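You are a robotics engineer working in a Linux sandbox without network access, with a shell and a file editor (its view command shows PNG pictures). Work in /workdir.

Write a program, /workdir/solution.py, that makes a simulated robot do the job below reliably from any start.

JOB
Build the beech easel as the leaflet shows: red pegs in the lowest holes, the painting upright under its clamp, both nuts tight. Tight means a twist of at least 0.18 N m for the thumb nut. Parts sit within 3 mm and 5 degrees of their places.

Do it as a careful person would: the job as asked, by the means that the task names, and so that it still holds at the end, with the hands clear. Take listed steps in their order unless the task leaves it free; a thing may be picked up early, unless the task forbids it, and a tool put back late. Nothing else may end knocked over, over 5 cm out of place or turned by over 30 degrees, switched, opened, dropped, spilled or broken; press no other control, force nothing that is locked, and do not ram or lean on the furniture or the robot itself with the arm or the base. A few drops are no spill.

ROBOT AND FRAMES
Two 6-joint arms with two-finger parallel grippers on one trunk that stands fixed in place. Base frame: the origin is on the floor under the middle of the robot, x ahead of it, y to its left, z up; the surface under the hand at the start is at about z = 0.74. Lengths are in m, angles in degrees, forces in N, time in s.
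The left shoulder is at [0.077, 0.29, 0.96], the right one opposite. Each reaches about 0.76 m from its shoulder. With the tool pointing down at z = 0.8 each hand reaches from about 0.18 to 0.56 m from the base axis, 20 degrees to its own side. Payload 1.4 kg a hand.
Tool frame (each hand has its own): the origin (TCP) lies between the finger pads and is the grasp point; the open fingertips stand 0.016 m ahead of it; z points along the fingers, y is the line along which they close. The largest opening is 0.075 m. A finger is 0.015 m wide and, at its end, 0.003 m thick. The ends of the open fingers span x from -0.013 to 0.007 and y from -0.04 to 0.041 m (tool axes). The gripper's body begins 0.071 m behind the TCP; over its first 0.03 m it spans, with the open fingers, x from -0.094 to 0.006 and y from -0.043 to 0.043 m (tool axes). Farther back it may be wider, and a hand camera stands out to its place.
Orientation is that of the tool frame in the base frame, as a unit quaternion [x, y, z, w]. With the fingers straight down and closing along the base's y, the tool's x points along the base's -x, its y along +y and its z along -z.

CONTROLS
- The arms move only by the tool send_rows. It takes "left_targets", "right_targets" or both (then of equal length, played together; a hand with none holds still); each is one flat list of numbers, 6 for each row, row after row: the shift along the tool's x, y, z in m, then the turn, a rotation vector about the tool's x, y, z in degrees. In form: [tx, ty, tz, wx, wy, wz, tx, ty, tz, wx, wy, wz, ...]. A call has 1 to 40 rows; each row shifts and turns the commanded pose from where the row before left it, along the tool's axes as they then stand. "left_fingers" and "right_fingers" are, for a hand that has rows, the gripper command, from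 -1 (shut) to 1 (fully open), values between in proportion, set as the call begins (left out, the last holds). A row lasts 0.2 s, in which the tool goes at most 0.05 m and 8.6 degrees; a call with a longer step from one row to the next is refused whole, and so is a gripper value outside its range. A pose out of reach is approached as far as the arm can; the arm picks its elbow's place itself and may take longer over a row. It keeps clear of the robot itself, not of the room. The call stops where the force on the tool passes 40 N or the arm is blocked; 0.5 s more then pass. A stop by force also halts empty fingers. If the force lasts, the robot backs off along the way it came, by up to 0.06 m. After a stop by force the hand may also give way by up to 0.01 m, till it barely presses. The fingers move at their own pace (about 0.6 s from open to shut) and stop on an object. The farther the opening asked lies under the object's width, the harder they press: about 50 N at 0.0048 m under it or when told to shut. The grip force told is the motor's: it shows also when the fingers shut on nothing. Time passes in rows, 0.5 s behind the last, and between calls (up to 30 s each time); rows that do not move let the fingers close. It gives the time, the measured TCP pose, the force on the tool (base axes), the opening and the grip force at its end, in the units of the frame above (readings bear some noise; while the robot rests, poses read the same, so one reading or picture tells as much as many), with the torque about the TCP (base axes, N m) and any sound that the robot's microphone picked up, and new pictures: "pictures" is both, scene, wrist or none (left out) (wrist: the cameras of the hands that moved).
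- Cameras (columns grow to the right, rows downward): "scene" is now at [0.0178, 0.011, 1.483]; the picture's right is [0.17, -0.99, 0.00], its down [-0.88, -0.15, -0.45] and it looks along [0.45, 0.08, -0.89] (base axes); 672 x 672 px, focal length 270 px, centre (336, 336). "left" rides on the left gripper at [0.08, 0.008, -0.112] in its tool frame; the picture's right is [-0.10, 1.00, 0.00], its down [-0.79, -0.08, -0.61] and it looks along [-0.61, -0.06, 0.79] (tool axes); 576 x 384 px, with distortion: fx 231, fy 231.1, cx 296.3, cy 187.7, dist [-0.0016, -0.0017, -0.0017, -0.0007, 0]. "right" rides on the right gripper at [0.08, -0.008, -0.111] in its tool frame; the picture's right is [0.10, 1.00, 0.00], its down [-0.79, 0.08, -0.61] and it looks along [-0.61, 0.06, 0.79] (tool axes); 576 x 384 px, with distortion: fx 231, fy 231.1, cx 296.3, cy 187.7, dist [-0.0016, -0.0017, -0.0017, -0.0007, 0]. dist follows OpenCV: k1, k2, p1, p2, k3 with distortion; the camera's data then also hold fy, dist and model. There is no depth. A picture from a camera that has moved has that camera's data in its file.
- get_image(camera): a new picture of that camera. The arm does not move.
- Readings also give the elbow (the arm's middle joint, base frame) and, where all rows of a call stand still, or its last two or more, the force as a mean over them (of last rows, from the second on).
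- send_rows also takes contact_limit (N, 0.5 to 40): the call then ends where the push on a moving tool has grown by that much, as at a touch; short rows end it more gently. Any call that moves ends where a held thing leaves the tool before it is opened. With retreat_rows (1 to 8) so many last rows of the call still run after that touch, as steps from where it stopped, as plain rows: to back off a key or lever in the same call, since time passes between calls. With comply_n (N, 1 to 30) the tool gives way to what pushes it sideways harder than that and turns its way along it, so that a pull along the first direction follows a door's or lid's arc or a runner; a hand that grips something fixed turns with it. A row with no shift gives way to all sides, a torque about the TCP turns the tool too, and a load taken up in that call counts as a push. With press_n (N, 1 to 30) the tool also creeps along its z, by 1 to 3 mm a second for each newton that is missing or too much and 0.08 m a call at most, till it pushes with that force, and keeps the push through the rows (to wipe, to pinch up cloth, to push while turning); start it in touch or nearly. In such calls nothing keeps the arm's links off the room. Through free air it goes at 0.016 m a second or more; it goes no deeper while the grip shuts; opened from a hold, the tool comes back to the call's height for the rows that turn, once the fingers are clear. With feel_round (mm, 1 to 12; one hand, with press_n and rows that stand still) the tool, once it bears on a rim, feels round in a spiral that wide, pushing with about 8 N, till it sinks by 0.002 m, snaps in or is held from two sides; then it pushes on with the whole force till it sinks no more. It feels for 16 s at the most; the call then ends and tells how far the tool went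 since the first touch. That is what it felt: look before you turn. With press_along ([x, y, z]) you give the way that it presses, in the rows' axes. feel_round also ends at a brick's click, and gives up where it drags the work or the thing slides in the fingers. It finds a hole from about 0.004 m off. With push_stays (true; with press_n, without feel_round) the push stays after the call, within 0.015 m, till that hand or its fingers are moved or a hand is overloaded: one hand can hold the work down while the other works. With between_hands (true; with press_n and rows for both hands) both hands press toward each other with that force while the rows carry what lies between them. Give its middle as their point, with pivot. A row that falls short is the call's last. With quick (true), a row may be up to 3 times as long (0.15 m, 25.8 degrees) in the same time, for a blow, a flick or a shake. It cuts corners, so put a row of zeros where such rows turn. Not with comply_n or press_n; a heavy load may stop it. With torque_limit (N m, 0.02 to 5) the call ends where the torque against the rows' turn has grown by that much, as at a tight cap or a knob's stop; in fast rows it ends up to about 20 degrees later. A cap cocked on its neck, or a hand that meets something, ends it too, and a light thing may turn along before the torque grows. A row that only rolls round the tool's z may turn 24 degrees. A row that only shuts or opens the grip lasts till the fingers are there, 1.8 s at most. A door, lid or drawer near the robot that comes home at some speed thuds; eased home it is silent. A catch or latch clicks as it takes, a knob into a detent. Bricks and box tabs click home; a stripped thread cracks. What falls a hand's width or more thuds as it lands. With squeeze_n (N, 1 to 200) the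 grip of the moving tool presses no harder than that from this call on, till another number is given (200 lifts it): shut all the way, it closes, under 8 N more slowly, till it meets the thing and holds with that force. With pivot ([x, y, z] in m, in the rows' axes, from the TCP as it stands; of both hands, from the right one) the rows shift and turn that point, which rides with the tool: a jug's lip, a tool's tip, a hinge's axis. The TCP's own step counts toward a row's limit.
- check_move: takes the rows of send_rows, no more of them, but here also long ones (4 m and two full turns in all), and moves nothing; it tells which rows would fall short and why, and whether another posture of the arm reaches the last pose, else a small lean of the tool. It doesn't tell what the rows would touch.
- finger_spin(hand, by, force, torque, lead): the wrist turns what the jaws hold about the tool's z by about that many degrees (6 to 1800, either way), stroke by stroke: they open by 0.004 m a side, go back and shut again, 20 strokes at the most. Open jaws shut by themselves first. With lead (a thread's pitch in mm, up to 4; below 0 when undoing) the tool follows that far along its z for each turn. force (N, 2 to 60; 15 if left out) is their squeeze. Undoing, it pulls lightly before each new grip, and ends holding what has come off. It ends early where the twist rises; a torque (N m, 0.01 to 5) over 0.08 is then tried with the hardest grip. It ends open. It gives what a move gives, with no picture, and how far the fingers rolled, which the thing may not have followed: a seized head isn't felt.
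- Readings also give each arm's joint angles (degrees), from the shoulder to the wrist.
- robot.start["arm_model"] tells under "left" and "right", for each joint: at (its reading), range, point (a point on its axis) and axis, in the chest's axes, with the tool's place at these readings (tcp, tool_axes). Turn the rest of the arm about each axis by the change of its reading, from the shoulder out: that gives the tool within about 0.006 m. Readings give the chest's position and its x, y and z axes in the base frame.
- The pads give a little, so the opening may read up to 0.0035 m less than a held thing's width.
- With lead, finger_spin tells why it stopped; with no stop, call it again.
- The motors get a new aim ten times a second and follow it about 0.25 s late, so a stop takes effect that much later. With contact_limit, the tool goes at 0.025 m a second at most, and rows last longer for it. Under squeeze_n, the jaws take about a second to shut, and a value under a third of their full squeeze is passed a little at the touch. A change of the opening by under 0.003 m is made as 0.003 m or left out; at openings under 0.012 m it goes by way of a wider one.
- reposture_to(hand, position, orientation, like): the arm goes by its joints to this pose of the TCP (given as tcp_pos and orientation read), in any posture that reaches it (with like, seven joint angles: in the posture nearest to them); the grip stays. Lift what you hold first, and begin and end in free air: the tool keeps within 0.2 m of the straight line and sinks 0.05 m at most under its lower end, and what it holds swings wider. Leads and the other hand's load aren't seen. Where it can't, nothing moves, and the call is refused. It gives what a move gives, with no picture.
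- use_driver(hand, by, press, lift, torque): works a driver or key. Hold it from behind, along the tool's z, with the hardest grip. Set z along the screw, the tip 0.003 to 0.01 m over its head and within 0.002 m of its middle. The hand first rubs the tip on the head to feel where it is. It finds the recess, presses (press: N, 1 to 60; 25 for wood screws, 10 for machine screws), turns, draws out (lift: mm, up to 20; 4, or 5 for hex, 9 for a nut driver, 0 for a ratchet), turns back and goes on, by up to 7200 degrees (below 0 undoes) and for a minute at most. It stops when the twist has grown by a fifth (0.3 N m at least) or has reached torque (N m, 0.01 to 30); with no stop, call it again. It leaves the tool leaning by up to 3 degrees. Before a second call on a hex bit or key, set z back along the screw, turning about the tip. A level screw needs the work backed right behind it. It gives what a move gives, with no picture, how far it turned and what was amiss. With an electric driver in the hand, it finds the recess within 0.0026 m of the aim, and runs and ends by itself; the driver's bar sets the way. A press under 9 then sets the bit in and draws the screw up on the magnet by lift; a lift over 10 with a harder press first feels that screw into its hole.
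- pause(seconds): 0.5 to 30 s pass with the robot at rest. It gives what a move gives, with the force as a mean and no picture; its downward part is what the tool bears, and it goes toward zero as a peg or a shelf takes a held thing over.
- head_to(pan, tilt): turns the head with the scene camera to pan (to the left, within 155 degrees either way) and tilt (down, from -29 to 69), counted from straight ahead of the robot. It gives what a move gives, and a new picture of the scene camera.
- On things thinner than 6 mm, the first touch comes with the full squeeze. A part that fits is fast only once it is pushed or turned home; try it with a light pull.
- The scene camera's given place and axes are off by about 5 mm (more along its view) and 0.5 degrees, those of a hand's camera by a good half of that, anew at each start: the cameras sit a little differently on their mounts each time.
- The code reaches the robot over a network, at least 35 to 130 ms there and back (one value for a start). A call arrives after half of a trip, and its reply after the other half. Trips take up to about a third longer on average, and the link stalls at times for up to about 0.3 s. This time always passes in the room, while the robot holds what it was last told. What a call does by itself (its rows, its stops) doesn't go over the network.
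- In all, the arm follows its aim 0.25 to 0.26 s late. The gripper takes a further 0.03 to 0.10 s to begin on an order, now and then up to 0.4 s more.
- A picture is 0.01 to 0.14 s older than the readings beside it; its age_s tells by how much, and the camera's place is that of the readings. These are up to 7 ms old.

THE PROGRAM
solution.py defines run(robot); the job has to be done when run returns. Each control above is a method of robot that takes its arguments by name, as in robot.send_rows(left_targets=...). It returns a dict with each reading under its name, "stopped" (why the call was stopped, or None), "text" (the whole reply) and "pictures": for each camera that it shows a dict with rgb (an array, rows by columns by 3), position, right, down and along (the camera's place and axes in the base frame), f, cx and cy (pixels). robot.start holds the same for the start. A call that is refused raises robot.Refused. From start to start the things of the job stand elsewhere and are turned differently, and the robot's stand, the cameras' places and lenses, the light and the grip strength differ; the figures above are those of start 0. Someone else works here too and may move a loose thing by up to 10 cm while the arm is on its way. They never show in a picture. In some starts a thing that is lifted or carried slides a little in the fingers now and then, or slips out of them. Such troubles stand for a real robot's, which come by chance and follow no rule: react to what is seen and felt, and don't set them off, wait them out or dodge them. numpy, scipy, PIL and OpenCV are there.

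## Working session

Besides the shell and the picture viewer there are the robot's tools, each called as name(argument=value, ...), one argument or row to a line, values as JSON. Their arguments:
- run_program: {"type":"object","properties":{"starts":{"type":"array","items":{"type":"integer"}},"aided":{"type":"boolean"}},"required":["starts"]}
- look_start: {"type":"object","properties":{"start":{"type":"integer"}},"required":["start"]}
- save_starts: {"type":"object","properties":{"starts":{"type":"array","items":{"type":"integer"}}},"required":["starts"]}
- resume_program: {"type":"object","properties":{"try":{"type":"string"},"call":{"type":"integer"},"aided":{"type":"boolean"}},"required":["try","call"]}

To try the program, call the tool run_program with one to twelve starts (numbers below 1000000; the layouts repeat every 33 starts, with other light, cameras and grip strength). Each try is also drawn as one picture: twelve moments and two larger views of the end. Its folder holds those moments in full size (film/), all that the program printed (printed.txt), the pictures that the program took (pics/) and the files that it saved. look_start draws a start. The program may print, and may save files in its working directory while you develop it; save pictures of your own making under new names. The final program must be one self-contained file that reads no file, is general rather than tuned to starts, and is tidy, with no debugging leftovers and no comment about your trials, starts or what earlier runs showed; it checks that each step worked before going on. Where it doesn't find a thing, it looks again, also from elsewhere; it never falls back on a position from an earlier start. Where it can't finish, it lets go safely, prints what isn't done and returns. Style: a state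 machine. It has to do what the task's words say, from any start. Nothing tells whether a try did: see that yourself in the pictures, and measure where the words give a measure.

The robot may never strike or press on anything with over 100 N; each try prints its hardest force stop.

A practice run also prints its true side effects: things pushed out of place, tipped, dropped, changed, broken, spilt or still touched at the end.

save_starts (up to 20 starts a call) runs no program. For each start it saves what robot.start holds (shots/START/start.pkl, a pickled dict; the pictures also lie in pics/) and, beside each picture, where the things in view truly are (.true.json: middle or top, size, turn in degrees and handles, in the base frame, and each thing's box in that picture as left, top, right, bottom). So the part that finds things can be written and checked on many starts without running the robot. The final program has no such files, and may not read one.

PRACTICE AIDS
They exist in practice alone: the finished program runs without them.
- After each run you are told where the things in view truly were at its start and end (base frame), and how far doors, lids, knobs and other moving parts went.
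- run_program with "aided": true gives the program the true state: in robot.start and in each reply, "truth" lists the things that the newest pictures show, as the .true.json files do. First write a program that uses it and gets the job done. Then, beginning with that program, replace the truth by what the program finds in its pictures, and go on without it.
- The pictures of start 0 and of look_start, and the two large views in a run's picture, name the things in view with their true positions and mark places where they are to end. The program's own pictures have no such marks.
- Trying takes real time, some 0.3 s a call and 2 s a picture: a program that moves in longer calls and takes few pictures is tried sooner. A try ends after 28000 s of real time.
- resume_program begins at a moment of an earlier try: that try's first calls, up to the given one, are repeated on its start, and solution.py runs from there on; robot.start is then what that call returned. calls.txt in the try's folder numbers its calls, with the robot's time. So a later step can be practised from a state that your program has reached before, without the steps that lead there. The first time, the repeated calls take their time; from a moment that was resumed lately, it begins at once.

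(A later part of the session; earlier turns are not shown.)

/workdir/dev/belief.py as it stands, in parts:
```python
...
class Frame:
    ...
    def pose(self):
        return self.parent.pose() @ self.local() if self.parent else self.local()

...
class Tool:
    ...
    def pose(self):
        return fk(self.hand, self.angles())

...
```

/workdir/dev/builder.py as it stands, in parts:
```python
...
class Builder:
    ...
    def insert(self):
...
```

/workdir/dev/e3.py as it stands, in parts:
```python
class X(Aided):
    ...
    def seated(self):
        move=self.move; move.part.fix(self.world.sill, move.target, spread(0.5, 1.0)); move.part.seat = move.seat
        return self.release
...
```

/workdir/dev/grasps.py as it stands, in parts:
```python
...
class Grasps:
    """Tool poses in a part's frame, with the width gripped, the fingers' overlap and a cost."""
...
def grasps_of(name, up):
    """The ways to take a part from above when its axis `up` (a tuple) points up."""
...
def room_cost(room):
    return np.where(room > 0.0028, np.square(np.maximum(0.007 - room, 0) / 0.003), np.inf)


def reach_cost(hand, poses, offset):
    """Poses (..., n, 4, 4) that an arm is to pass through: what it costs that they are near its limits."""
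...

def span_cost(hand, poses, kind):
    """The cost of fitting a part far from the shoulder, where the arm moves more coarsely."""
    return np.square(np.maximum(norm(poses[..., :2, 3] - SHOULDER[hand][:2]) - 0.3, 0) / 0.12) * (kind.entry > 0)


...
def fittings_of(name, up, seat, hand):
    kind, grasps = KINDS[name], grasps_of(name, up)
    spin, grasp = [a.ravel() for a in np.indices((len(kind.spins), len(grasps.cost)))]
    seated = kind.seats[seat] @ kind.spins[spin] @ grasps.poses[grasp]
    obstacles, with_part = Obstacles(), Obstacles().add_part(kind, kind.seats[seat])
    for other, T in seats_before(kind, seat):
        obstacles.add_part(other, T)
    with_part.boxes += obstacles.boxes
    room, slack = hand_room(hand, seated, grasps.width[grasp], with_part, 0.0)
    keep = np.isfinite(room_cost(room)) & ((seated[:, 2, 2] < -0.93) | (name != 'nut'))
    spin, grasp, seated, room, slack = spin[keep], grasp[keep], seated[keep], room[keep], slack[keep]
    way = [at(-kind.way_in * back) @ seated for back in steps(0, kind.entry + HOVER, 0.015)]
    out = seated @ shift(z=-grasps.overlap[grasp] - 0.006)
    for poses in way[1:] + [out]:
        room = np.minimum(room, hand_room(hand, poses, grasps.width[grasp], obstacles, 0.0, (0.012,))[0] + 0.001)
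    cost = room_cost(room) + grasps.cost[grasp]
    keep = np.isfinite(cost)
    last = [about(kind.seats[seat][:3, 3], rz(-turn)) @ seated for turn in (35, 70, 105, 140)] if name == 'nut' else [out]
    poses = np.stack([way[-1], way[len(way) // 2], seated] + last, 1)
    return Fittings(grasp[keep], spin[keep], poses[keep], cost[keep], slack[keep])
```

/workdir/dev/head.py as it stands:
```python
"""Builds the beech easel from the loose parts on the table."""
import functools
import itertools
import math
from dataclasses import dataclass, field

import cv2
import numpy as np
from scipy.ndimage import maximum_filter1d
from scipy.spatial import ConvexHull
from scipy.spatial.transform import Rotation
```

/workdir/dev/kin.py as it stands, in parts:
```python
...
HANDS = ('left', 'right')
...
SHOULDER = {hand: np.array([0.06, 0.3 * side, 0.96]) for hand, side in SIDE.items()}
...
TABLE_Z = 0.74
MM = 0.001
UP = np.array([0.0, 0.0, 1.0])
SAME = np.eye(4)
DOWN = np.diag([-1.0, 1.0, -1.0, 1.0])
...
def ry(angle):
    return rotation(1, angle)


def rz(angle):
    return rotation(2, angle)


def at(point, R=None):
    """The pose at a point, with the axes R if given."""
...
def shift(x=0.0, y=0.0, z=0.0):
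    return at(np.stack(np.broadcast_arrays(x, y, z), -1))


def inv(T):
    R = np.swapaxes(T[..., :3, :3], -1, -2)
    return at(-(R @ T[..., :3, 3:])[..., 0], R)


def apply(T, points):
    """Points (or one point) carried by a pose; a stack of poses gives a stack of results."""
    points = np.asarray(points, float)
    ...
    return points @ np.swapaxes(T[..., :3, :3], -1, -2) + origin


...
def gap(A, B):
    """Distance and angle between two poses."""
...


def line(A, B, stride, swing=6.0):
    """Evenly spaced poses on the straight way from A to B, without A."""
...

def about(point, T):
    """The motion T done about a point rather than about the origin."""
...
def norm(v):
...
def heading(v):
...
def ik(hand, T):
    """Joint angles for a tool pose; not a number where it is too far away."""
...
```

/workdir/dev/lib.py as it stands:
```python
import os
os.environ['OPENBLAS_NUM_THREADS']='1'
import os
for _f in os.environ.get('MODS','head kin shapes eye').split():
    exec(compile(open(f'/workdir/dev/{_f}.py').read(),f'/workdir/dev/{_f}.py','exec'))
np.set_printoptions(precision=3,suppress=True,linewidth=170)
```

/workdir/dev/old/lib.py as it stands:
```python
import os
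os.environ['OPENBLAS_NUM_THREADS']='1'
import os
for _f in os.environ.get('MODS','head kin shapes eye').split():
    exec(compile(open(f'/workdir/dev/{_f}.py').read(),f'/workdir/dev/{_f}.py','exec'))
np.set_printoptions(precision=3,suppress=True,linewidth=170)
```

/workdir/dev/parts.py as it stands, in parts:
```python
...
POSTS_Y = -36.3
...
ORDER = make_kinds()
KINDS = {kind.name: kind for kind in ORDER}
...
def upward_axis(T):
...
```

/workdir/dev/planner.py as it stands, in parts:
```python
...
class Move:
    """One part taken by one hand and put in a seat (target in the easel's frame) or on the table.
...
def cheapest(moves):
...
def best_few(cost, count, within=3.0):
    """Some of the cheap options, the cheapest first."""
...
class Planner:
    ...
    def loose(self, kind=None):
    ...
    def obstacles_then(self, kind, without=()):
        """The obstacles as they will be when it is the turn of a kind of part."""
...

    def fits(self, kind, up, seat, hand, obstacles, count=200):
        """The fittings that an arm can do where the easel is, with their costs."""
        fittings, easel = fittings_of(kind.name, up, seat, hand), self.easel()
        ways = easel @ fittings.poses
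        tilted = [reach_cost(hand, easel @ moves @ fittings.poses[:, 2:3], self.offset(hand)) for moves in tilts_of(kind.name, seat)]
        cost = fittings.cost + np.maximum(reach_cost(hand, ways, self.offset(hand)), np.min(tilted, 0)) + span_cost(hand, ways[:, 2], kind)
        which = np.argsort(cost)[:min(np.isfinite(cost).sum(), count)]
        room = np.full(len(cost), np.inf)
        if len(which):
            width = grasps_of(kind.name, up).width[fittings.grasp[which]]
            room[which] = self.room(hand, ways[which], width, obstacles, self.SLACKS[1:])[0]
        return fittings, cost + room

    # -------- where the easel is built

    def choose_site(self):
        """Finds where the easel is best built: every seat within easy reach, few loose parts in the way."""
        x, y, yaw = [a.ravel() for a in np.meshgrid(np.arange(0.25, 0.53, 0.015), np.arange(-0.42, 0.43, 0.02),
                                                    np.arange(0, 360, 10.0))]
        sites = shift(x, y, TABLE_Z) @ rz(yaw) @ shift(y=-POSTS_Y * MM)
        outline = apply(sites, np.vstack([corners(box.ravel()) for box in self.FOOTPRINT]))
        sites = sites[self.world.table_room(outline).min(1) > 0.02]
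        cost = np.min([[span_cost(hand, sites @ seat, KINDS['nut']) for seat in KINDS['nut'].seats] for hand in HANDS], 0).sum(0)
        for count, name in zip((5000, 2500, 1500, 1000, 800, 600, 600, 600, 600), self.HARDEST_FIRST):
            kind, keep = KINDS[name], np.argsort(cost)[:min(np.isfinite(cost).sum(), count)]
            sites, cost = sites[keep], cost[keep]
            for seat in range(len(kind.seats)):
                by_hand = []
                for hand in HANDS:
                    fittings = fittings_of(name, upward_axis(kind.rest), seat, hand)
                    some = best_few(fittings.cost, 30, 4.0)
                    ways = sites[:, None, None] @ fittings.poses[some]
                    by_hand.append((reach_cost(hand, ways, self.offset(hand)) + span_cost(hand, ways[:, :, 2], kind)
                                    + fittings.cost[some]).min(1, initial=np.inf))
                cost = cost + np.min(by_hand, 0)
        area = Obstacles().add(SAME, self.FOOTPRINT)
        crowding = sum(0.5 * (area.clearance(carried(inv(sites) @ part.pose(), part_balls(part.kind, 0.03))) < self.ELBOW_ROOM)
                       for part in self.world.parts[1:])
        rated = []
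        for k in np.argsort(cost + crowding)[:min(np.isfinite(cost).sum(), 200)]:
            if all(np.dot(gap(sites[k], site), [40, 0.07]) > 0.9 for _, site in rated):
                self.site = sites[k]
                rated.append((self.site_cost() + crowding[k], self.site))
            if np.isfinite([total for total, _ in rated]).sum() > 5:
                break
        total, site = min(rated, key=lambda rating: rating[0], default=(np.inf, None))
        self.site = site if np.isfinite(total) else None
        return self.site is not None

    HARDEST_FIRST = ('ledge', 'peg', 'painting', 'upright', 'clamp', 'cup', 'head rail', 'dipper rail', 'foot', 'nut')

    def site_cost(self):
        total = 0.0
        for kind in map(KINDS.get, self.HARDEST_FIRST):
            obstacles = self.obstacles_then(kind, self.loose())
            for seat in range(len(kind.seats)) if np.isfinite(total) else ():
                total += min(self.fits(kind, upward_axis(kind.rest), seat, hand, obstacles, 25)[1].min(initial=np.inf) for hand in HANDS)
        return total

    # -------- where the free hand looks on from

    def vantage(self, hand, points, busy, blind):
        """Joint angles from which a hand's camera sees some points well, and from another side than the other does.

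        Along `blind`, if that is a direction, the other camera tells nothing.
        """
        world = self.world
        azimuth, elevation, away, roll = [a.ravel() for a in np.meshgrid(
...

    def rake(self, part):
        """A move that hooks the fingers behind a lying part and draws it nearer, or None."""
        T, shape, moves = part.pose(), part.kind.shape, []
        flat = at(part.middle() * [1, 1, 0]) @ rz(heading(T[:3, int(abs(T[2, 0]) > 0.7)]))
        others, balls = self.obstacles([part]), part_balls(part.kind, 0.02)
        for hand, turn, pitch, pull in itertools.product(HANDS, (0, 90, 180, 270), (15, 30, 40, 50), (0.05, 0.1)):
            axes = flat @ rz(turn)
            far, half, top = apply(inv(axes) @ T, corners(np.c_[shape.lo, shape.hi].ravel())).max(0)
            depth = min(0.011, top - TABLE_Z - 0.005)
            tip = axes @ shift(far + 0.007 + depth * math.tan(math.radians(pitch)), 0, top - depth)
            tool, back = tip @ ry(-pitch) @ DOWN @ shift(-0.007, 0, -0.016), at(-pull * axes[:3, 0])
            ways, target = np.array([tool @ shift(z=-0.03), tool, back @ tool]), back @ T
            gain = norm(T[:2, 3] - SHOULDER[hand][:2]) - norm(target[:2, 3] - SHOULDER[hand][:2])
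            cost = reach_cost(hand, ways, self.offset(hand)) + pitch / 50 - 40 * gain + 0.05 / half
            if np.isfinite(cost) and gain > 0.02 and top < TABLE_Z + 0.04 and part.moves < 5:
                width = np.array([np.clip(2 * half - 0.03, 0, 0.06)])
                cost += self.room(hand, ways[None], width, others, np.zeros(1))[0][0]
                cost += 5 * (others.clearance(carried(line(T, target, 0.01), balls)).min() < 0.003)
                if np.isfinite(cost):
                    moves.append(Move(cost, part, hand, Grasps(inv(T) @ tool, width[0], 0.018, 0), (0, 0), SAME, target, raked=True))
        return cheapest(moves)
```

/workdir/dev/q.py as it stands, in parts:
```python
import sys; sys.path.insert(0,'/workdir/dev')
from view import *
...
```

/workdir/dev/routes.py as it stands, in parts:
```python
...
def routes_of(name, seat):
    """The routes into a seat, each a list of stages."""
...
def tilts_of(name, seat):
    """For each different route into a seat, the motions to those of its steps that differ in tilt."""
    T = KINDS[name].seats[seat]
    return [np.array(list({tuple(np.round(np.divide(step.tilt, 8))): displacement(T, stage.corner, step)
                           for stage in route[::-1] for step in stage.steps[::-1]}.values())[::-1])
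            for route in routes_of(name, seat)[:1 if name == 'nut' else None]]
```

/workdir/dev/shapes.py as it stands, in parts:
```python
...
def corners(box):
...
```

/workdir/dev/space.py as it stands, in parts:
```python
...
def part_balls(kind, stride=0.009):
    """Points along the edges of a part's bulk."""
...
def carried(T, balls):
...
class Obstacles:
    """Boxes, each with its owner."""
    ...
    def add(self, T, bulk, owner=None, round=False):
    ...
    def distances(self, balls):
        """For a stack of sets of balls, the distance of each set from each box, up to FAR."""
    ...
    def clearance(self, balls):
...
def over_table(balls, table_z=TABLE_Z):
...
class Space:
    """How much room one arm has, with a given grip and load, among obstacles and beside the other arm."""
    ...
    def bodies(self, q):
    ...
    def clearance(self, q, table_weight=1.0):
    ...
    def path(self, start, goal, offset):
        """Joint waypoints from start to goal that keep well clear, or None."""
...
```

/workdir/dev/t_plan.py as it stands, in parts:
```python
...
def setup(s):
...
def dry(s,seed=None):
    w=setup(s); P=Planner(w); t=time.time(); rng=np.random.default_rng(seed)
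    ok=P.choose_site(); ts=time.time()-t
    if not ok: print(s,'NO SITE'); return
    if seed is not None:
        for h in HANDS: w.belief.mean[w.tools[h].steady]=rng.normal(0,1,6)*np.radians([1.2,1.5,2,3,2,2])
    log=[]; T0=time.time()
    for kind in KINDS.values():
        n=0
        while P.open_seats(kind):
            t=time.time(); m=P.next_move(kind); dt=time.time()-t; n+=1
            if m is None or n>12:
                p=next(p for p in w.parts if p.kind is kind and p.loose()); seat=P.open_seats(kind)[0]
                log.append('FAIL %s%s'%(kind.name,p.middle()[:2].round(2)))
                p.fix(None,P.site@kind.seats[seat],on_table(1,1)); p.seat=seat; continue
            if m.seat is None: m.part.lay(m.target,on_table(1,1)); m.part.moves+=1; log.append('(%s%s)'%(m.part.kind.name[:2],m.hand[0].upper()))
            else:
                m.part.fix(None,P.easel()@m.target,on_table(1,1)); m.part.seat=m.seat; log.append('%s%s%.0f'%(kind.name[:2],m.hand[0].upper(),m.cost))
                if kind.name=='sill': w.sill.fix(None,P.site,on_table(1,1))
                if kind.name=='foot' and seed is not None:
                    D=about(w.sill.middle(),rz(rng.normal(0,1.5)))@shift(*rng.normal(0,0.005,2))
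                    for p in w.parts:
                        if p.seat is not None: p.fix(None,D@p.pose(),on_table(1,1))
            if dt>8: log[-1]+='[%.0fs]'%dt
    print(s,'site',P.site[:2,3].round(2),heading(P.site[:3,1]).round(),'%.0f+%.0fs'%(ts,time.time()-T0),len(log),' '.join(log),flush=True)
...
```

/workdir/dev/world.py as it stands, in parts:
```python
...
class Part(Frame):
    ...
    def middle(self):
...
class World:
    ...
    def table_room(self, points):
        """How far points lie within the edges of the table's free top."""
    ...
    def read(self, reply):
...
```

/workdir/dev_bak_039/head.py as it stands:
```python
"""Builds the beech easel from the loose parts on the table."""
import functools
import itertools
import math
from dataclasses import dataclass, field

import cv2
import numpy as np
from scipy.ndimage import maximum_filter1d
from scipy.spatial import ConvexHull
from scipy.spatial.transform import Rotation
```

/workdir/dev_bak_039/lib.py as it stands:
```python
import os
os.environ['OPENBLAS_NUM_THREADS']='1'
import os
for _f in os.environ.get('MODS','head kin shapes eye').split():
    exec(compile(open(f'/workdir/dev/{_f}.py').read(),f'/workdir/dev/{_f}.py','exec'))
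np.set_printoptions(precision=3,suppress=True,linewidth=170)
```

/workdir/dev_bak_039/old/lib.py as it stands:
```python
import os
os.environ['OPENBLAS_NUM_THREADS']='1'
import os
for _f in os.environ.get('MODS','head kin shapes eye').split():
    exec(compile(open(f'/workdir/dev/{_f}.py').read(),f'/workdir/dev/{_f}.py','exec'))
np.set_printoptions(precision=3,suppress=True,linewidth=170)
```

```bash
cd /workdir/dev; cat > /tmp/t.py <<'E'
import sys; sys.path.insert(0,'/workdir/dev')
from t_plan import *
w=setup(0); P=Planner(w); w.furniture=Obstacles()
names=P.HARDEST_FIRST
import pickle
RS=np.arange(0.2,0.62,0.02); YS=np.arange(0,360,10)
tab={}
t=time.time()
for n in names:
    k=KINDS[n]
    for s in range(len(k.seats)):
        f=fittings_of(n,upward_axis(k.rest),s,'right'); some=best_few(f.cost,40,5.0)
        r,y=np.meshgrid(RS,YS,indexing='ij')
        sites=at(SHOULDER['right']*[1,1,0]+UP*TABLE_Z)@shift(r.ravel())@rz(y.ravel()-90)@shift(y=-POSTS_Y*MM)
        ways=sites[:,None,None]@f.poses[some]
        til=np.min([reach_cost('right',sites[:,None,None]@(mv@f.poses[some][:,2:3]),0) for mv in tilts_of(n,s)],0)
        c=np.maximum(reach_cost('right',ways,0),til)+span_cost('right',ways[:,:,2],k)+f.cost[some]-f.cost.min()
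        tab[n,s]=c.min(1).reshape(r.shape)
print(time.time()-t)
pickle.dump((RS,YS,tab),open('/tmp/tab.pkl','wb'))
for key in (('ledge',0),('peg',0),('peg',1),('nut',0),('upright',0)):
    print(key)
    for i in range(0,len(RS),1):
        if np.isfinite(tab[key][i]).any(): print('%.2f'%RS[i],''.join(str(min(int(v),9)) if np.isfinite(v) else '.' for v in tab[key][i]))
E
python3 /tmp/t.py
```

```text
2.8915457725524902
('ledge', 0)
0.22 ......1.....0...........0.....1.....
0.24 .....01.....00.........00.....10....
0.26 ....101.....000.......000.....101...
0.28 ....000....2000.......0002....000...
0.30 ....0002...10001.....10001...2000...
0.32 ...00001..200000.....000002..10000..
0.34 ...0000011100000.....0000011100000..
0.36 ...0000011000000.....0000001100000..
0.38 ...0000000000000.....0000000000000..
0.40 ...0000000000000.....0000000000000..
0.42 ...0000000000000.....0000000000000..
0.44 ...0000000000000.....0000000000000..
0.46 ...0000000000011.....1100000000000..
0.48 ...1100000000111.....1110000000011..
0.50 ...1111101111113.....3111111011111..
0.52 ...211111111112.......211111111112..
0.54 ...522111112222.......222211111225..
0.56 ....32222222234.......43222222223...
0.58 ....4322222333.........3332222234...
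0.60 .....333333334.........433333333....
('peg', 0)
0.20 012......00000000000000......1000000
0.22 223..4..10000000000000........100000
0.24 224..33.1000000000000........4100001
0.26 224..33.1000000000000........3300002
0.28 224..334100000000000.........3310012
0.30 223.3333000000000000........53310022
0.32 223.333300000000000.........43330022
0.34 2223333200000000000.........43331122
0.36 2223333100000000002.........43331233
0.38 322333300000000000..........44332333
0.40 333233000000000002..........44443333
0.42 33333200000000001...........54444433
0.44 33333200000000112...........65544443
0.46 4333320000001111.............5555444
0.48 4443331000111112.............6655554
0.50 4444431111111225.............9666555
0.52 554444111112222...............776665
0.54 655554222222234...............977766
0.56 66555522222333.................88777
0.58 76666533333334.................99887
0.60 87766643334447..................9988
('peg', 1)
0.20 00000001......000000000000000.....32
0.22 2000001........00000000000001..4..32
0.24 21000014........0000000000001.33..42
0.26 22000033........0000000000001.33..42
0.28 22100133.........000000000001433..42
0.30 222001335........0000000000003333.32
0.32 222003334.........000000000003333.32
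0.34 222113334.........000000000002333322
0.36 233213334.........200000000001333322
0.38 333323344..........00000000000333322
0.40 333334444..........20000000000033233
0.42 333444445...........1000000000023333
0.44 334444556...........2110000000023333
0.46 44445555.............111100000023333
0.48 44555566.............211111000133344
0.50 45556669.............522111111134444
0.52 5566677...............22221111144445
0.54 6667779...............43222222245555
0.56 677788.................3332222255556
0.58 778899.................4333333356666
0.60 88899..................7444333466677
('nut', 0)
0.20 1.1...........1111110010000000000000
0.22 1111......1..11011100000000000000000
0.24 1111111...11110001100000010000000000
0.26 111111111100000001100010110001000000
0.28 111111111100000001100011111101110000
0.30 11111111110000000111011...1112.10101
0.32 1111111110000000011111.....21...1111
0.34 ..1.111110000000011.12............1.
0.36 .....11.1000010101..................
0.38 .........10001111...................
0.40 .........111021.2...................
0.42 ..........111.......................
0.44 ...........22.......................
('upright', 0)
0.20 4454322211111124..432001111222221123
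0.22 4444322221111134.4332000111222210023
0.24 344431222111113344321000111222210023
0.26 333331222111112333321000011322100013
0.28 333330122111112333221000012322110013
0.30 333320122111001222210000112322110012
0.32 333310022211001222210011112432110001
0.34 222210022211000122110001112531110001
0.36 122100112211000111110001113.31110000
0.38 011000112310000111110011123.42211000
0.40 000000112321100111111112223.52211110
0.42 110000113321100011111112224.63221111
0.44 11100011342110001111112233...3322111
0.46 11110111352110011111222334...4332222
0.48 221111123.2121111122223345...5433222
0.50 222111223.222111222233345....7443332
0.52 332222223.222222233334445.....544433
0.54 333222234.333222333444557.....655444
0.56 443333336.633333344455568.....865554
0.58 54443334...44334445566679.....976665
0.60 65544445...5444455666778.......87766
```

```bash
cd /workdir/dev; python3 - <<'E'
s=open('planner.py').read()
a=s.index('    def choose_site('); b=s.index('    # -------- where the free hand')
s=s[:a]+'''    def choose_site(self):
        """Finds where the easel is best built: every seat within easy reach, few loose parts in the way."""
        x, y, yaw = [a.ravel() for a in np.meshgrid(np.arange(0.25, 0.56, 0.01), np.arange(-0.42, 0.43, 0.02),
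                                                    np.arange(0, 360, 10.0))]
        sites = shift(x, y, TABLE_Z) @ rz(yaw) @ shift(y=-POSTS_Y * MM)
        outline = apply(sites, np.vstack([corners(box.ravel()) for box in self.FOOTPRINT]))
        sites = sites[self.world.table_room(outline).min(1) > 0.018]
        cost = sum(np.minimum(*[self.rough_cost(kind, seat, hand, sites) for hand in HANDS])
                   for kind in ORDER[1:] for seat in range(len(kind.seats)))
        sites, cost = sites[np.argsort(cost)[:1500]], np.sort(cost)[:1500]
        area = Obstacles().add(SAME, self.FOOTPRINT)
        crowding = sum(0.4 * (area.clearance(carried(inv(sites) @ part.pose(), part_balls(part.kind, 0.03))) < self.ELBOW_ROOM)
                       for part in self.world.parts[1:])
        rated = []
        for k in np.argsort(cost + crowding):
            if all(np.dot(gap(sites[k], site), [30, 0.06]) > 1 for _, site in rated):
                self.site = sites[k]
                rated.append(((self.site_cost() + cost[k]) / 2 + crowding[k], self.site))
            if np.isfinite([total for total, _ in rated]).sum() > 5 or len(rated) > 60:
                break
        total, site = min(rated, key=lambda rating: rating[0], default=(np.inf, None))
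        self.site = site if np.isfinite(total) else None
        return self.site is not None

    def rough_cost(self, kind, seat, hand, sites):
        """The cost of reaching a seat at many sites, from a table by distance and turn as seen from the shoulder."""
        fittings, shoulder = fittings_of(kind.name, upward_axis(kind.rest), seat, hand), SHOULDER[hand] * [1, 1, 0]
        some = best_few(fittings.cost, 40, 5.0)
        grid = (at(shoulder) @ shift(np.arange(0.16, 0.67, 0.02)[:, None], 0, TABLE_Z) @ rz(np.arange(-180, 181, 10.0))
                @ shift(y=-POSTS_Y * MM))
        table = (self.arm_cost(kind, seat, hand, grid[:, :, None, None], fittings.poses[some]) + fittings.cost[some]).min(2)
        posts = apply(sites, Y * POSTS_Y * MM) - shoulder
        cells = (norm(posts[:, :2]) - 0.16) / 0.02, (heading(sites[:, :3, 0]) - heading(posts) + 180) % 360 / 10
        return map_coordinates(np.minimum(table, 20), cells, order=1, cval=20)

    def site_cost(self):
        total = 0.0
        for kind in sorted(ORDER[1:], key=lambda kind: kind.name not in ('peg', 'ledge', 'upright')):
            obstacles = self.obstacles_then(kind, self.loose())
            for seat in range(len(kind.seats)) if np.isfinite(total) else ():
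                total += min(self.fits(kind, upward_axis(kind.rest), seat, hand, obstacles, 25)[1].min(initial=np.inf)
                             for hand in HANDS)
        return total

'''+s[b:]
a=s.index('    def fits('); b=s.index('    # -------- where the easel')
s=s[:a]+'''    def arm_cost(self, kind, seat, hand, easel, poses):
        """How hard it is for an arm to follow the ways (n, k, 4, 4) of some fittings, and one of the routes."""
        ways, offset = easel @ poses, self.offset(hand)
        tilted = np.min([reach_cost(hand, easel @ (moves @ poses[:, 2:3]), offset) for moves in tilts_of(kind.name, seat)], 0)
        if kind.name == 'nut':
            tilted = np.minimum(tilted, 3)
        return np.maximum(reach_cost(hand, ways, offset), tilted) + span_cost(hand, ways[..., 2, :, :]) * (kind.entry > 0)

    def fits(self, kind, up, seat, hand, obstacles, count=200):
        """The fittings that an arm can do where the easel is, with their costs."""
        fittings, easel = fittings_of(kind.name, up, seat, hand), self.easel()
        cost = fittings.cost + self.arm_cost(kind, seat, hand, easel, fittings.poses)
        room, order = np.full(len(cost), np.inf), np.argsort(cost)[:np.isfinite(cost).sum()]
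        for first in range(0, len(order), count):
            which = order[first:first + count]
            width = grasps_of(kind.name, up).width[fittings.grasp[which]]
            room[which] = self.room(hand, easel @ fittings.poses[which], width, obstacles, self.SLACKS[1:])[0]
            if np.isfinite(room).any() or first > 200:
                break
        return fittings, cost + room

'''+s[b:]
open('planner.py','w').write(s)
s=open('grasps.py').read()
s=s.replace("def span_cost(hand, poses, kind):","def span_cost(hand, poses):").replace("/ 0.12) * (kind.entry > 0)","/ 0.12)")
s=s.replace("keep = np.isfinite(room_cost(room)) & ((seated[:, 2, 2] < -0.93) | (name != 'nut'))","keep = np.isfinite(room_cost(room)) & ((seated[:, 2, 2] < -0.75) | (name != 'nut'))")
s=s.replace("cost = room_cost(room) + grasps.cost[grasp]\n","cost = room_cost(room) + grasps.cost[grasp] * (3 if name == 'nut' else 1)\n")
s=s.replace("for turn in (35, 70, 105, 140)]","for turn in (30, 60, 90)]")
open('grasps.py','w').write(s)
s=open('routes.py').read()
s=s.replace('''    T = KINDS[name].seats[seat]
    return [np''','''    T = KINDS[name].seats[seat]
    if name == 'nut':
        return [about(T[:3, 3], rz(np.arange(-90, -161, -35)))]
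    return [np''').replace("routes_of(name, seat)[:1 if name == 'nut' else None]]","routes_of(name, seat)]").replace('''For each different route into a seat, the motions to those of its steps that differ in tilt.''','''For each route into a seat, the motions to those of its steps that differ in tilt; for a nut, a long stroke.''')
open('routes.py','w').write(s)
s=open('head.py').read()
s=s.replace("import maximum_filter1d","import map_coordinates, maximum_filter1d")
open('head.py','w').write(s)
E
(timeout 550 python3 t_plan.py 0 1 2 3 > /tmp/p1.txt 2>&1 &  timeout 550 python3 t_plan.py 19 32 17 16 > /tmp/p2.txt 2>&1; wait); cat /tmp/p1.txt /tmp/p2.txt
```

```text
0 site [ 0.41 -0.39] -50.0 12+24s 24 (clR) (cuR) siR0 foR2 (foL) foR2 diR2 (upL) upR1 (upL) upR1 (peR) peR3 (peL) peR5 leR7 (paL) paR1 clR0 (heL) heR1 nuR1 nuR5 cuR0
1 site [ 0.27 -0.15] 160.0 12+50s 27 (foL) (leR) (cuR) siL0 foR0 (foL) foR0 (diL) diR2 (upL)[10s] upR6 (upL) upR6 (peL) peR2 (peL) peL5 leR6 (paL) paR1 (clR) clR0 (heL) heR0 nuR1 nuR1 cuR1
2 site [0.49 0.21] -70.0 6+23s 28 (upL) (heL) (upR) (siL) siL0 foL2 (foR) foL3 (diR) diL3 upL1 (upR) upL3 peL3 peL7 (leR) leL6 (paL) paL2 (clR) clL1 heL2 (nuR) nuL4 (nuR) nuL7 (cuR) cuL1
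3 site [ 0.25 -0.13] 170.0 13+45s 26 (leR) (nuR) (nuR) siR0 foR0 (foL) foR0 (diR) diR2 (upL) upR6 (upL) upR6 (peL) peR2 (peL) peL3 leR6 (paL) paR1 clR0 (heL) heR0 nuR1 nuR1 cuR1
19 site [ 0.43 -0.44] -80.0 11+22s 27 (leR) (nuR) (siR) (leR) (siR) siR0 foR1 (foL) foR2 (diR) diR2 (upL) upR1 (upL) upR2 peR5 (peL) peR6 leR6 (paL) paR1 FAIL clamp[ 0.7  -0.42] (heL) heR1 nuR1 nuR5 cuR1
32 site [ 0.3  -0.15] 170.0 11+23s 23 (foR) (leR) (nuR) siR0 foR0 (foL) foR0 diR3 upL6 (upL) upR6 peR4 (peL) peL5 leR6 (paL) paR1 clR0 (heL) heR0 nuR1 nuR3 cuR3
17 site [0.45 0.33] -60.0 9+19s 25 (upL) (peL) (heL) siL0 (foR) foL0 FAIL foot[ 0.67 -0.05] diL4 upL1 (upL) upL2 peL4 (peR) peL6 (leR) leL6 (paL) paL1 (clR) clL0 heL1 nuL2 (nuR) nuL5 cuL3
16 site [ 0.25 -0.13] 170.0 12+41s 26 (foR) (leR) (nuR) (nuR) siR0 foR0 foR1 diR2 (upL) upR6 (upL) upR6 (peL) peR2 (peL) peL4 leR6 (paL) paR1 (clR) clR0 (heL) heR0 nuR1 nuR1 cuR1
```

```bash
cd /workdir/dev; cat > /tmp/t.py <<'E'
import sys; sys.path.insert(0,'/workdir/dev')
from t_plan import *
w=setup(3); P=Planner(w)
for site in (shift(0.25,-0.13,TABLE_Z)@rz(80),shift(0.33,-0.13,TABLE_Z)@rz(80),shift(0.41,-0.39,TABLE_Z)@rz(-140)):
  P.site=site
  k=KINDS['upright']; up=upward_axis(k.rest); G=grasps_of('upright',up)
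  for seat in (0,1):
    for h in HANDS:
        o=P.obstacles_then(k,P.loose()); f,c=P.fits(k,up,seat,h,o); c0=f.cost+P.arm_cost(k,seat,h,site,f.poses)
        for i in (c.argmin(),c0.argmin()):
            T=f.poses[i,2]; print(seat,h,'c %.1f arm %.1f own %.1f'%(c[i],c0[i],f.cost[i]),'h',T[2,3].round(3),'z',T[:3,2].round(2),'x',T[:3,0].round(2),ik(h,site@T).round())
print()
for s,name in ((17,'foot'),(19,'clamp')):
    w=setup(s); P=Planner(w); P.site=shift(0.45,0.33,TABLE_Z)
    part=max((p for p in w.parts if p.kind.name==name),key=lambda p:p.middle()[0])
    T, shape = part.pose(), part.kind.shape
    flat = at(part.middle() * [1, 1, 0]) @ rz(heading(T[:3, int(abs(T[2, 0]) > 0.7)]))
    others=P.obstacles([part])
    for hand, turn, pitch, pull in itertools.product(HANDS, (0, 90, 180, 270), (15, 30, 40, 50), (0.05,)):
            axes = flat @ rz(turn)
            if axes[0,0]<0.7: continue
            far, half, top = apply(inv(axes) @ T, corners(np.c_[shape.lo, shape.hi].ravel())).max(0)
            depth = min(0.011, top - TABLE_Z - 0.005)
            tip = axes @ shift(far + 0.007 + depth * math.tan(math.radians(pitch)), 0, top - depth)
            tool, back = tip @ ry(-pitch) @ DOWN @ shift(-0.007, 0, -0.016), at(-pull * axes[:3, 0])
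            ways, target = np.array([tool @ shift(z=-0.03), tool, back @ tool]), back @ T
            c=reach_cost(hand,ways,0); s=''
            if np.isfinite(c):
                sp=Space(hand,0.06,others); H,A=sp.bodies(ik(hand,ways)); d=sp.obstacles.distances(H); s=[(getattr(getattr(sp.obstacles.boxes[i][-1],'kind',None),'name','furn'),round(v*1000,1)) for i,v in zip(d.argmin(1),d.min(1))],over_table(H)
            print(hand,turn,pitch,tool[:3,3],tool[:3,2],c,s)
E
python3 /tmp/t.py
```

```text
0 left c inf arm inf own 3.0 h 0.072 z [ 0.    0.77 -0.64] x [0.   0.64 0.77] [54. nan nan nan 58. 32.]
0 left c inf arm 4.2 own 0.4 h 0.087 z [-0.   -0.94 -0.34] x [ 0.    0.34 -0.94] [ 82.  49.  91.  -2. 153.  46.]
0 right c 6.2 arm 6.0 own 6.0 h 0.186 z [-0.   -0.82 -0.57] x [ 0.    0.57 -0.82] [ 52. -33. 151.  28. 137.  48.]
0 right c inf arm 1.8 own 1.5 h 0.115 z [-0.   -0.87 -0.5 ] x [ 0.    0.5  -0.87] [ 56. -20. 166.  -2. 142.  48.]
1 left c 7.6 arm 7.5 own 6.0 h 0.186 z [-0.   -0.82 -0.57] x [ 0.    0.57 -0.82] [ 72.  18. 107.  21. 136.  47.]
1 left c inf arm 1.8 own 0.3 h 0.086 z [-0.   -0.97 -0.26] x [ 0.    0.26 -0.97] [ 77.  36. 128. -39. 153.  32.]
1 right c 6.2 arm 6.1 own 6.0 h 0.186 z [-0.   -0.82 -0.57] x [ 0.    0.57 -0.82] [ 64.  -3. 129.  32. 142.  63.]
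1 right c inf arm 0.9 own 0.8 h 0.088 z [-0.   -0.91 -0.42] x [ 0.    0.42 -0.91] [ 68.  15. 144.  -3. 153.  64.]
0 left c 8.1 arm 7.3 own 2.2 h 0.045 z [-0.   -0.87 -0.5 ] x [ 0.    0.5  -0.87] [ 70.  57.  81.   1. 139.  41.]
0 left c inf arm 5.2 own 0.2 h 0.094 z [-0.   -0.98 -0.17] x [ 0.    0.17 -0.98] [ 74.  55.  94. -37. 152.  19.]
0 right c 3.7 arm 2.4 own 2.2 h 0.045 z [-0.   -0.87 -0.5 ] x [ 0.    0.5  -0.87] [ 38.  23. 163. -55. 130.  29.]
0 right c inf arm 1.1 own 0.9 h 0.097 z [-0.   -0.91 -0.42] x [ 0.    0.42 -0.91] [ 40.   6. 165. -45. 134.  27.]
1 left c 2.9 arm 2.9 own 0.4 h 0.104 z [-0.   -0.97 -0.26] x [ 0.    0.26 -0.97] [ 66.  37. 122. -44. 143.  21.]
1 left c inf arm 2.6 own 0.2 h 0.094 z [-0.   -0.98 -0.17] x [ 0.    0.17 -0.98] [ 66.  43. 124. -59. 145.  15.]
1 right c 0.9 arm 0.9 own 0.4 h 0.087 z [-0.   -0.94 -0.34] x [ 0.    0.34 -0.94] [ 55.  25. 143. -36. 149.  37.]
1 right c inf arm 0.8 own 0.3 h 0.086 z [-0.   -0.97 -0.26] x [ 0.    0.26 -0.97] [ 57.  29. 145. -50. 153.  31.]
0 left c 12.4 arm 12.4 own 0.2 h 0.094 z [ 0.    0.98 -0.17] x [ 0.   -0.17 -0.98] [ 62.  72.  60. -32. 102.   2.]
0 left c 12.4 arm 12.4 own 0.2 h 0.094 z [ 0.    0.98 -0.17] x [ 0.   -0.17 -0.98] [ 62.  72.  60. -32. 102.   2.]
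0 right c 0.7 arm 0.7 own 0.4 h 0.087 z [ 0.    0.94 -0.34] x [ 0.   -0.34 -0.94] [ 18.  23. 145. -34. 151.  40.]
0 right c 0.7 arm 0.7 own 0.4 h 0.087 z [ 0.    0.94 -0.34] x [ 0.   -0.34 -0.94] [ 18.  23. 145. -34. 151.  40.]
1 left c 16.5 arm 16.3 own 1.0 h 0.129 z [ 0.    1.   -0.09] x [ 0.   -0.09 -1.  ] [ 73.  80.  41. -25. 113.   2.]
1 left c inf arm 15.8 own 0.7 h 0.119 z [0. 1. 0.] x [ 0.  0. -1.] [ 73.  83.  42. -35. 113.  -0.]
1 right c 1.3 arm 1.3 own 1.2 h 0.097 z [ 0.    0.87 -0.5 ] x [ 0.   -0.5  -0.87] [  0.  -1. 164. -30. 132.  31.]
1 right c 1.3 arm 1.3 own 1.2 h 0.097 z [ 0.    0.87 -0.5 ] x [ 0.   -0.5  -0.87] [  0.  -1. 164. -30. 132.  31.]

left 180 15 [ 0.692 -0.051  0.774] [ 0.258  0.018 -0.966] inf 
left 180 30 [ 0.69  -0.051  0.774] [ 0.499  0.035 -0.866] inf 
left 180 40 [ 0.69  -0.051  0.774] [ 0.641  0.045 -0.766] inf 
left 180 50 [ 0.691 -0.051  0.773] [ 0.764  0.053 -0.643] inf 
right 180 15 [ 0.692 -0.051  0.774] [ 0.258  0.018 -0.966] inf 
right 180 30 [ 0.69  -0.051  0.774] [ 0.499  0.035 -0.866] inf 
right 180 40 [ 0.69  -0.051  0.774] [ 0.641  0.045 -0.766] inf 
right 180 50 [ 0.691 -0.051  0.773] [ 0.764  0.053 -0.643] inf 
left 90 15 [ 0.74  -0.424  0.768] [ 0.258 -0.014 -0.966] inf 
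left 90 30 [ 0.738 -0.424  0.768] [ 0.499 -0.026 -0.866] inf 
left 90 40 [ 0.738 -0.424  0.768] [ 0.642 -0.034 -0.766] inf 
left 90 50 [ 0.739 -0.424  0.767] [ 0.765 -0.04  -0.643] inf 
right 90 15 [ 0.74  -0.424  0.768] [ 0.258 -0.014 -0.966] inf 
right 90 30 [ 0.738 -0.424  0.768] [ 0.499 -0.026 -0.866] inf 
right 90 40 [ 0.738 -0.424  0.768] [ 0.642 -0.034 -0.766] inf 
right 90 50 [ 0.739 -0.424  0.767] [ 0.765 -0.04  -0.643] inf 
```

```bash
cd /workdir/dev; python3 - <<'E'
s=open('planner.py').read()
a=s.index('    def rake(')
s=s[:a]+'''    def rake(self, part):
        """A move that lays the shut fingers over a lying part and draws it nearer, or None."""
        T, shape, moves = part.pose(), part.kind.shape, []
        flat = at(part.middle() * [1, 1, 0]) @ rz(heading(T[:3, int(abs(T[2, 0]) > 0.7)]))
        others, balls = self.obstacles([part]), part_balls(part.kind, 0.02)
        pitch, roll = [a.ravel() for a in np.meshgrid((20, 30, 38, 45, 50), (0, -60, 60, -90, 90))]
        for hand, axes, pull in itertools.product(HANDS, flat @ rz(np.arange(0, 360, 90)), (0.05, 0.09)):
            away, back = flat[:2, 3] - SHOULDER[hand][:2], at(-pull * axes[:3, 0])
            far, half, top = apply(inv(axes) @ T, corners(np.c_[shape.lo, shape.hi].ravel())).max(0)
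            gain = norm(away) - norm(away + back[:2, 3])
            if gain < 0.4 * pull or top > TABLE_Z + 0.04 or part.moves >= 5:
                continue
            blocked = others.clearance(carried(line(T, back @ T, 0.01), balls)).min() < 0.003
            for reach, toll in ((far + 0.014, 0), (far + 0.006, 1), (0.0, 3))[:3 if far > 0.02 else 2]:
                tip = at(apply(axes, (reach, 0, top + 0.004))) @ rz(heading(away))
                tools = tip @ ry(-pitch) @ DOWN @ rz(roll) @ shift(z=-0.016)
                ways = np.stack([tools @ shift(z=-0.02), shift(z=-0.008) @ tools, back @ tools], 1)
                cost = 0.3 * reach_cost(hand, ways, self.offset(hand)) + pitch / 25 + toll + 5 * blocked - 40 * gain + 0.05 / half
                which = np.nonzero(np.isfinite(cost))[0]
                if len(which):
                    cost = cost[which] + self.room(hand, ways[which], np.zeros(len(which)), others, np.zeros(1))[0]
                    grasp = Grasps(inv(T) @ tools[which[cost.argmin()]], 0.0, 0.008, 0.0)
                    moves += [Move(cost.min(), part, hand, grasp, (0, 0), SAME, back @ T, raked=True)] * int(cost.min() < np.inf)
        return cheapest(moves)
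'''
open('planner.py','w').write(s)
s=open('t_plan.py').read()
s=s.replace("log.append('(%s%s)'%(m.part.kind.name[:2],m.hand[0].upper()))","log.append('(%s%s%s)'%(m.part.kind.name[:2],m.hand[0].upper(),' rake' if m.raked else ' tw' if not m.part.kind.round and gap(m.swing,SAME)[1]>1 else ''))")
open('t_plan.py','w').write(s)
E
(timeout 570 python3 t_plan.py 17:1 21:1 4:1 5:1 6:1 7:1 8:1 9:1 10:1 > /tmp/p1.txt 2>&1 &  timeout 570 python3 t_plan.py 19:1 11:1 12:1 13:1 14:1 15:1 18:1 20:1 22:1 > /tmp/p2.txt 2>&1; wait); cat /tmp/p1.txt /tmp/p2.txt
```

```text
17 site [0.45 0.33] -60.0 11+22s 27 (upL) (peL) (heL) siL0 (foR) foL0 (foR rake) (foR tw) foL1 diL4 upL1 (upL) upL2 peL4 (peR) peL6 (leR) leL6 (paL) paL1 (clR) clL0 heL1 nuL3 (nuR) nuL5 cuL3
21 site [ 0.4  -0.39] -50.0 11+25s 24 (leR) siR0 (foL) foR2 (foR tw) foR2 diR2 (upL) upR1 (upL) upR1 (peL) peR3 (peL) peR6 leR6 (paL) paR1 clR0 (heL) heR0 nuR1 nuR3 cuR0
4 site [0.41 0.39] 50.0 11+46s 32 (heL) (siR rake) (upL) (foL) (foL) (foL) (foL) (foL) (siR rake) (clR) (siL rake) siL1 foL2 (foR) foL2 diL2 upL1 (upL) upL1 peL5 (peR) peL4 (leR) leL6 paL1 clL0 heL1 (nuR) nuL4 (nuR) nuL4 cuL1
5 site [ 0.26 -0.13] 170.0 11+37s 24 (diL) (nuR) siR0 foR1 (foR) foR0 diR4 (upL) upR6 (upL) upR6 (peL) peR2 (peL) peL4 leR7 (paL) paR1 clR0 (heL) heR0 nuR1 nuR2 cuR1
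6 site [ 0.29 -0.13] 170.0 12+36s 27 (diR) (nuR) (nuL) (cuR) siL2 (foR) foR0 (foR) foR0 diR5 (upL) upR6 (upL) upR6 peR3 (peL) peL4 leR7 (paL) paR1 (clR) clR0 (heL) heR0 nuR1 nuR2 cuR2
7 site [ 0.29 -0.13] 170.0 11+33s 26 (foR) (diR) (leR) (cuR) siR1 foR0 foR1 diR4 (upL) upR6 (upL) upR6 (peL) peR2 (peL) peL4 leR8 (paL) paR1 (clR) clR0 (heL) heR0 nuR1 nuR3 cuR2
8 site [ 0.25 -0.11] 170.0 12+41s 25 (foR) (diR) (nuR) siR1 foR0 (foL) foR0 diR2 (upL) upR6 (upL) upR6 peL4 (peR) peR2 leR7 (paL) paR1 (clR) clR0 (heL) heR0 nuR1 nuR1 cuR1
9 site [ 0.26 -0.11] 170.0 11+35s 24 (foR) (diR) (peL) siR0 foR0 (foR) foR0 diR2 (upR) upR6 (upL) upR6 peR2 (peR) peL3 leR7 (paL) paR1 clR0 (heL) heR0 nuR1 nuR2 cuR1
10 site [0.42 0.28] -40.0 9+21s 25 (foL) siR2 foL2 (foR) foL2 diL2 (upL) upL1 (upL) upL1 peL5 (peR) peL4 (leR) leL6 (paL) paL1 (clR) clL0 heL1 (nuR) nuL3 (nuR) nuL4 cuL1
19 site [ 0.43 -0.44] -80.0 11+22s 30 (leR) (nuR) (siR rake) (leR) (siR tw) siR0 foR1 (foL) foR2 (diR) diR2 (upL) upR1 (upL) upR2 peR5 (peL) peR6 leR6 (paL) paR1 (clR rake) (clR rake) (clR tw) clR0 (heL) heR1 nuR1 nuR5 cuR1
11 site [ 0.24 -0.11] 170.0 13+49s 26 (foR) (diR) (nuR) (nuL) siR0 foR0 foR0 diR2 (upR)[11s] upR6 (upL) upR6 (peL) peR2 (peL) peL3 leR7 (paL) paR1 (clR) clR0 (heL) heR0 nuR1 nuR1 cuR1
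12 site [ 0.25 -0.11] 170.0 13+46s 26 (foL) (foR) (diR) siL1 foR0 foR0 diR2 (upL)[9s] upR6 (upL) upR6 (peR) peR2 (peL) peL3 (leR) leR6 (paL) paR1 clR1 (heL) heR0 nuR2 (nuR) nuR1 cuR1
13 site [ 0.43 -0.28] 40.0 9+21s 23 (leR) (cuR) siR0 foR3 foR4 diR2 (upL) upR1 (upL) upR1 (peL) peR3 (peL) peR5 leR6 (paL) paR1 clR2 (heL) heR1 nuR1 nuR4 cuR0
14 site [ 0.4  -0.37] -50.0 10+18s 22 (leR) (cuR) siR1 foR2 (foL) foR2 diR2 (upL) upR1 (upL) upR1 peR3 peR6 leR6 (paL) paR1 clR0 (heL) heR0 nuR1 nuR3 cuR0
15 site [ 0.25 -0.13] 170.0 12+39s 26 (foR) (diR) (nuR) siR1 foR0 (foR) foR0 diR2 (upR) upR6 (upL) upR6 (peR) peR2 (peL) peL4 (leR) leR6 (paL) paR1 clR0 (heL) heR0 nuR1 nuR1 cuR1
18 site [ 0.26 -0.15] 170.0 13+44s 23 (nuR) (cuR) siR0 foR0 foL3 (diR) diR2 (upL)[9s] upR6 (upL) upR6 (peL) peR2 (peL) peL4 leR7 (paL) paR1 clR0 heR2 nuR1 nuR1 cuR1
20 site [ 0.25 -0.11] 170.0 11+39s 25 (foR) (foR) (diL) siR1 foR0 foR0 diR2 (upL) upR6 (upL) upR6 (peL) peR2 (peL) peL3 (leR) leR6 (paL) paR1 clR0 (heL) heR0 nuR1 nuR4 cuR1
22 site [ 0.26 -0.13] 170.0 11+43s 27 (foR) (diR) (leR) siR0 foR0 (foL) foR0 diR2 (upL) upR6 (upL) upR6 (peL) peR2 (peL) peL4 leR6 (paL) paR1 (clR) clR0 (heL) heR0 nuR1 (nuR) nuR1 cuR1
```

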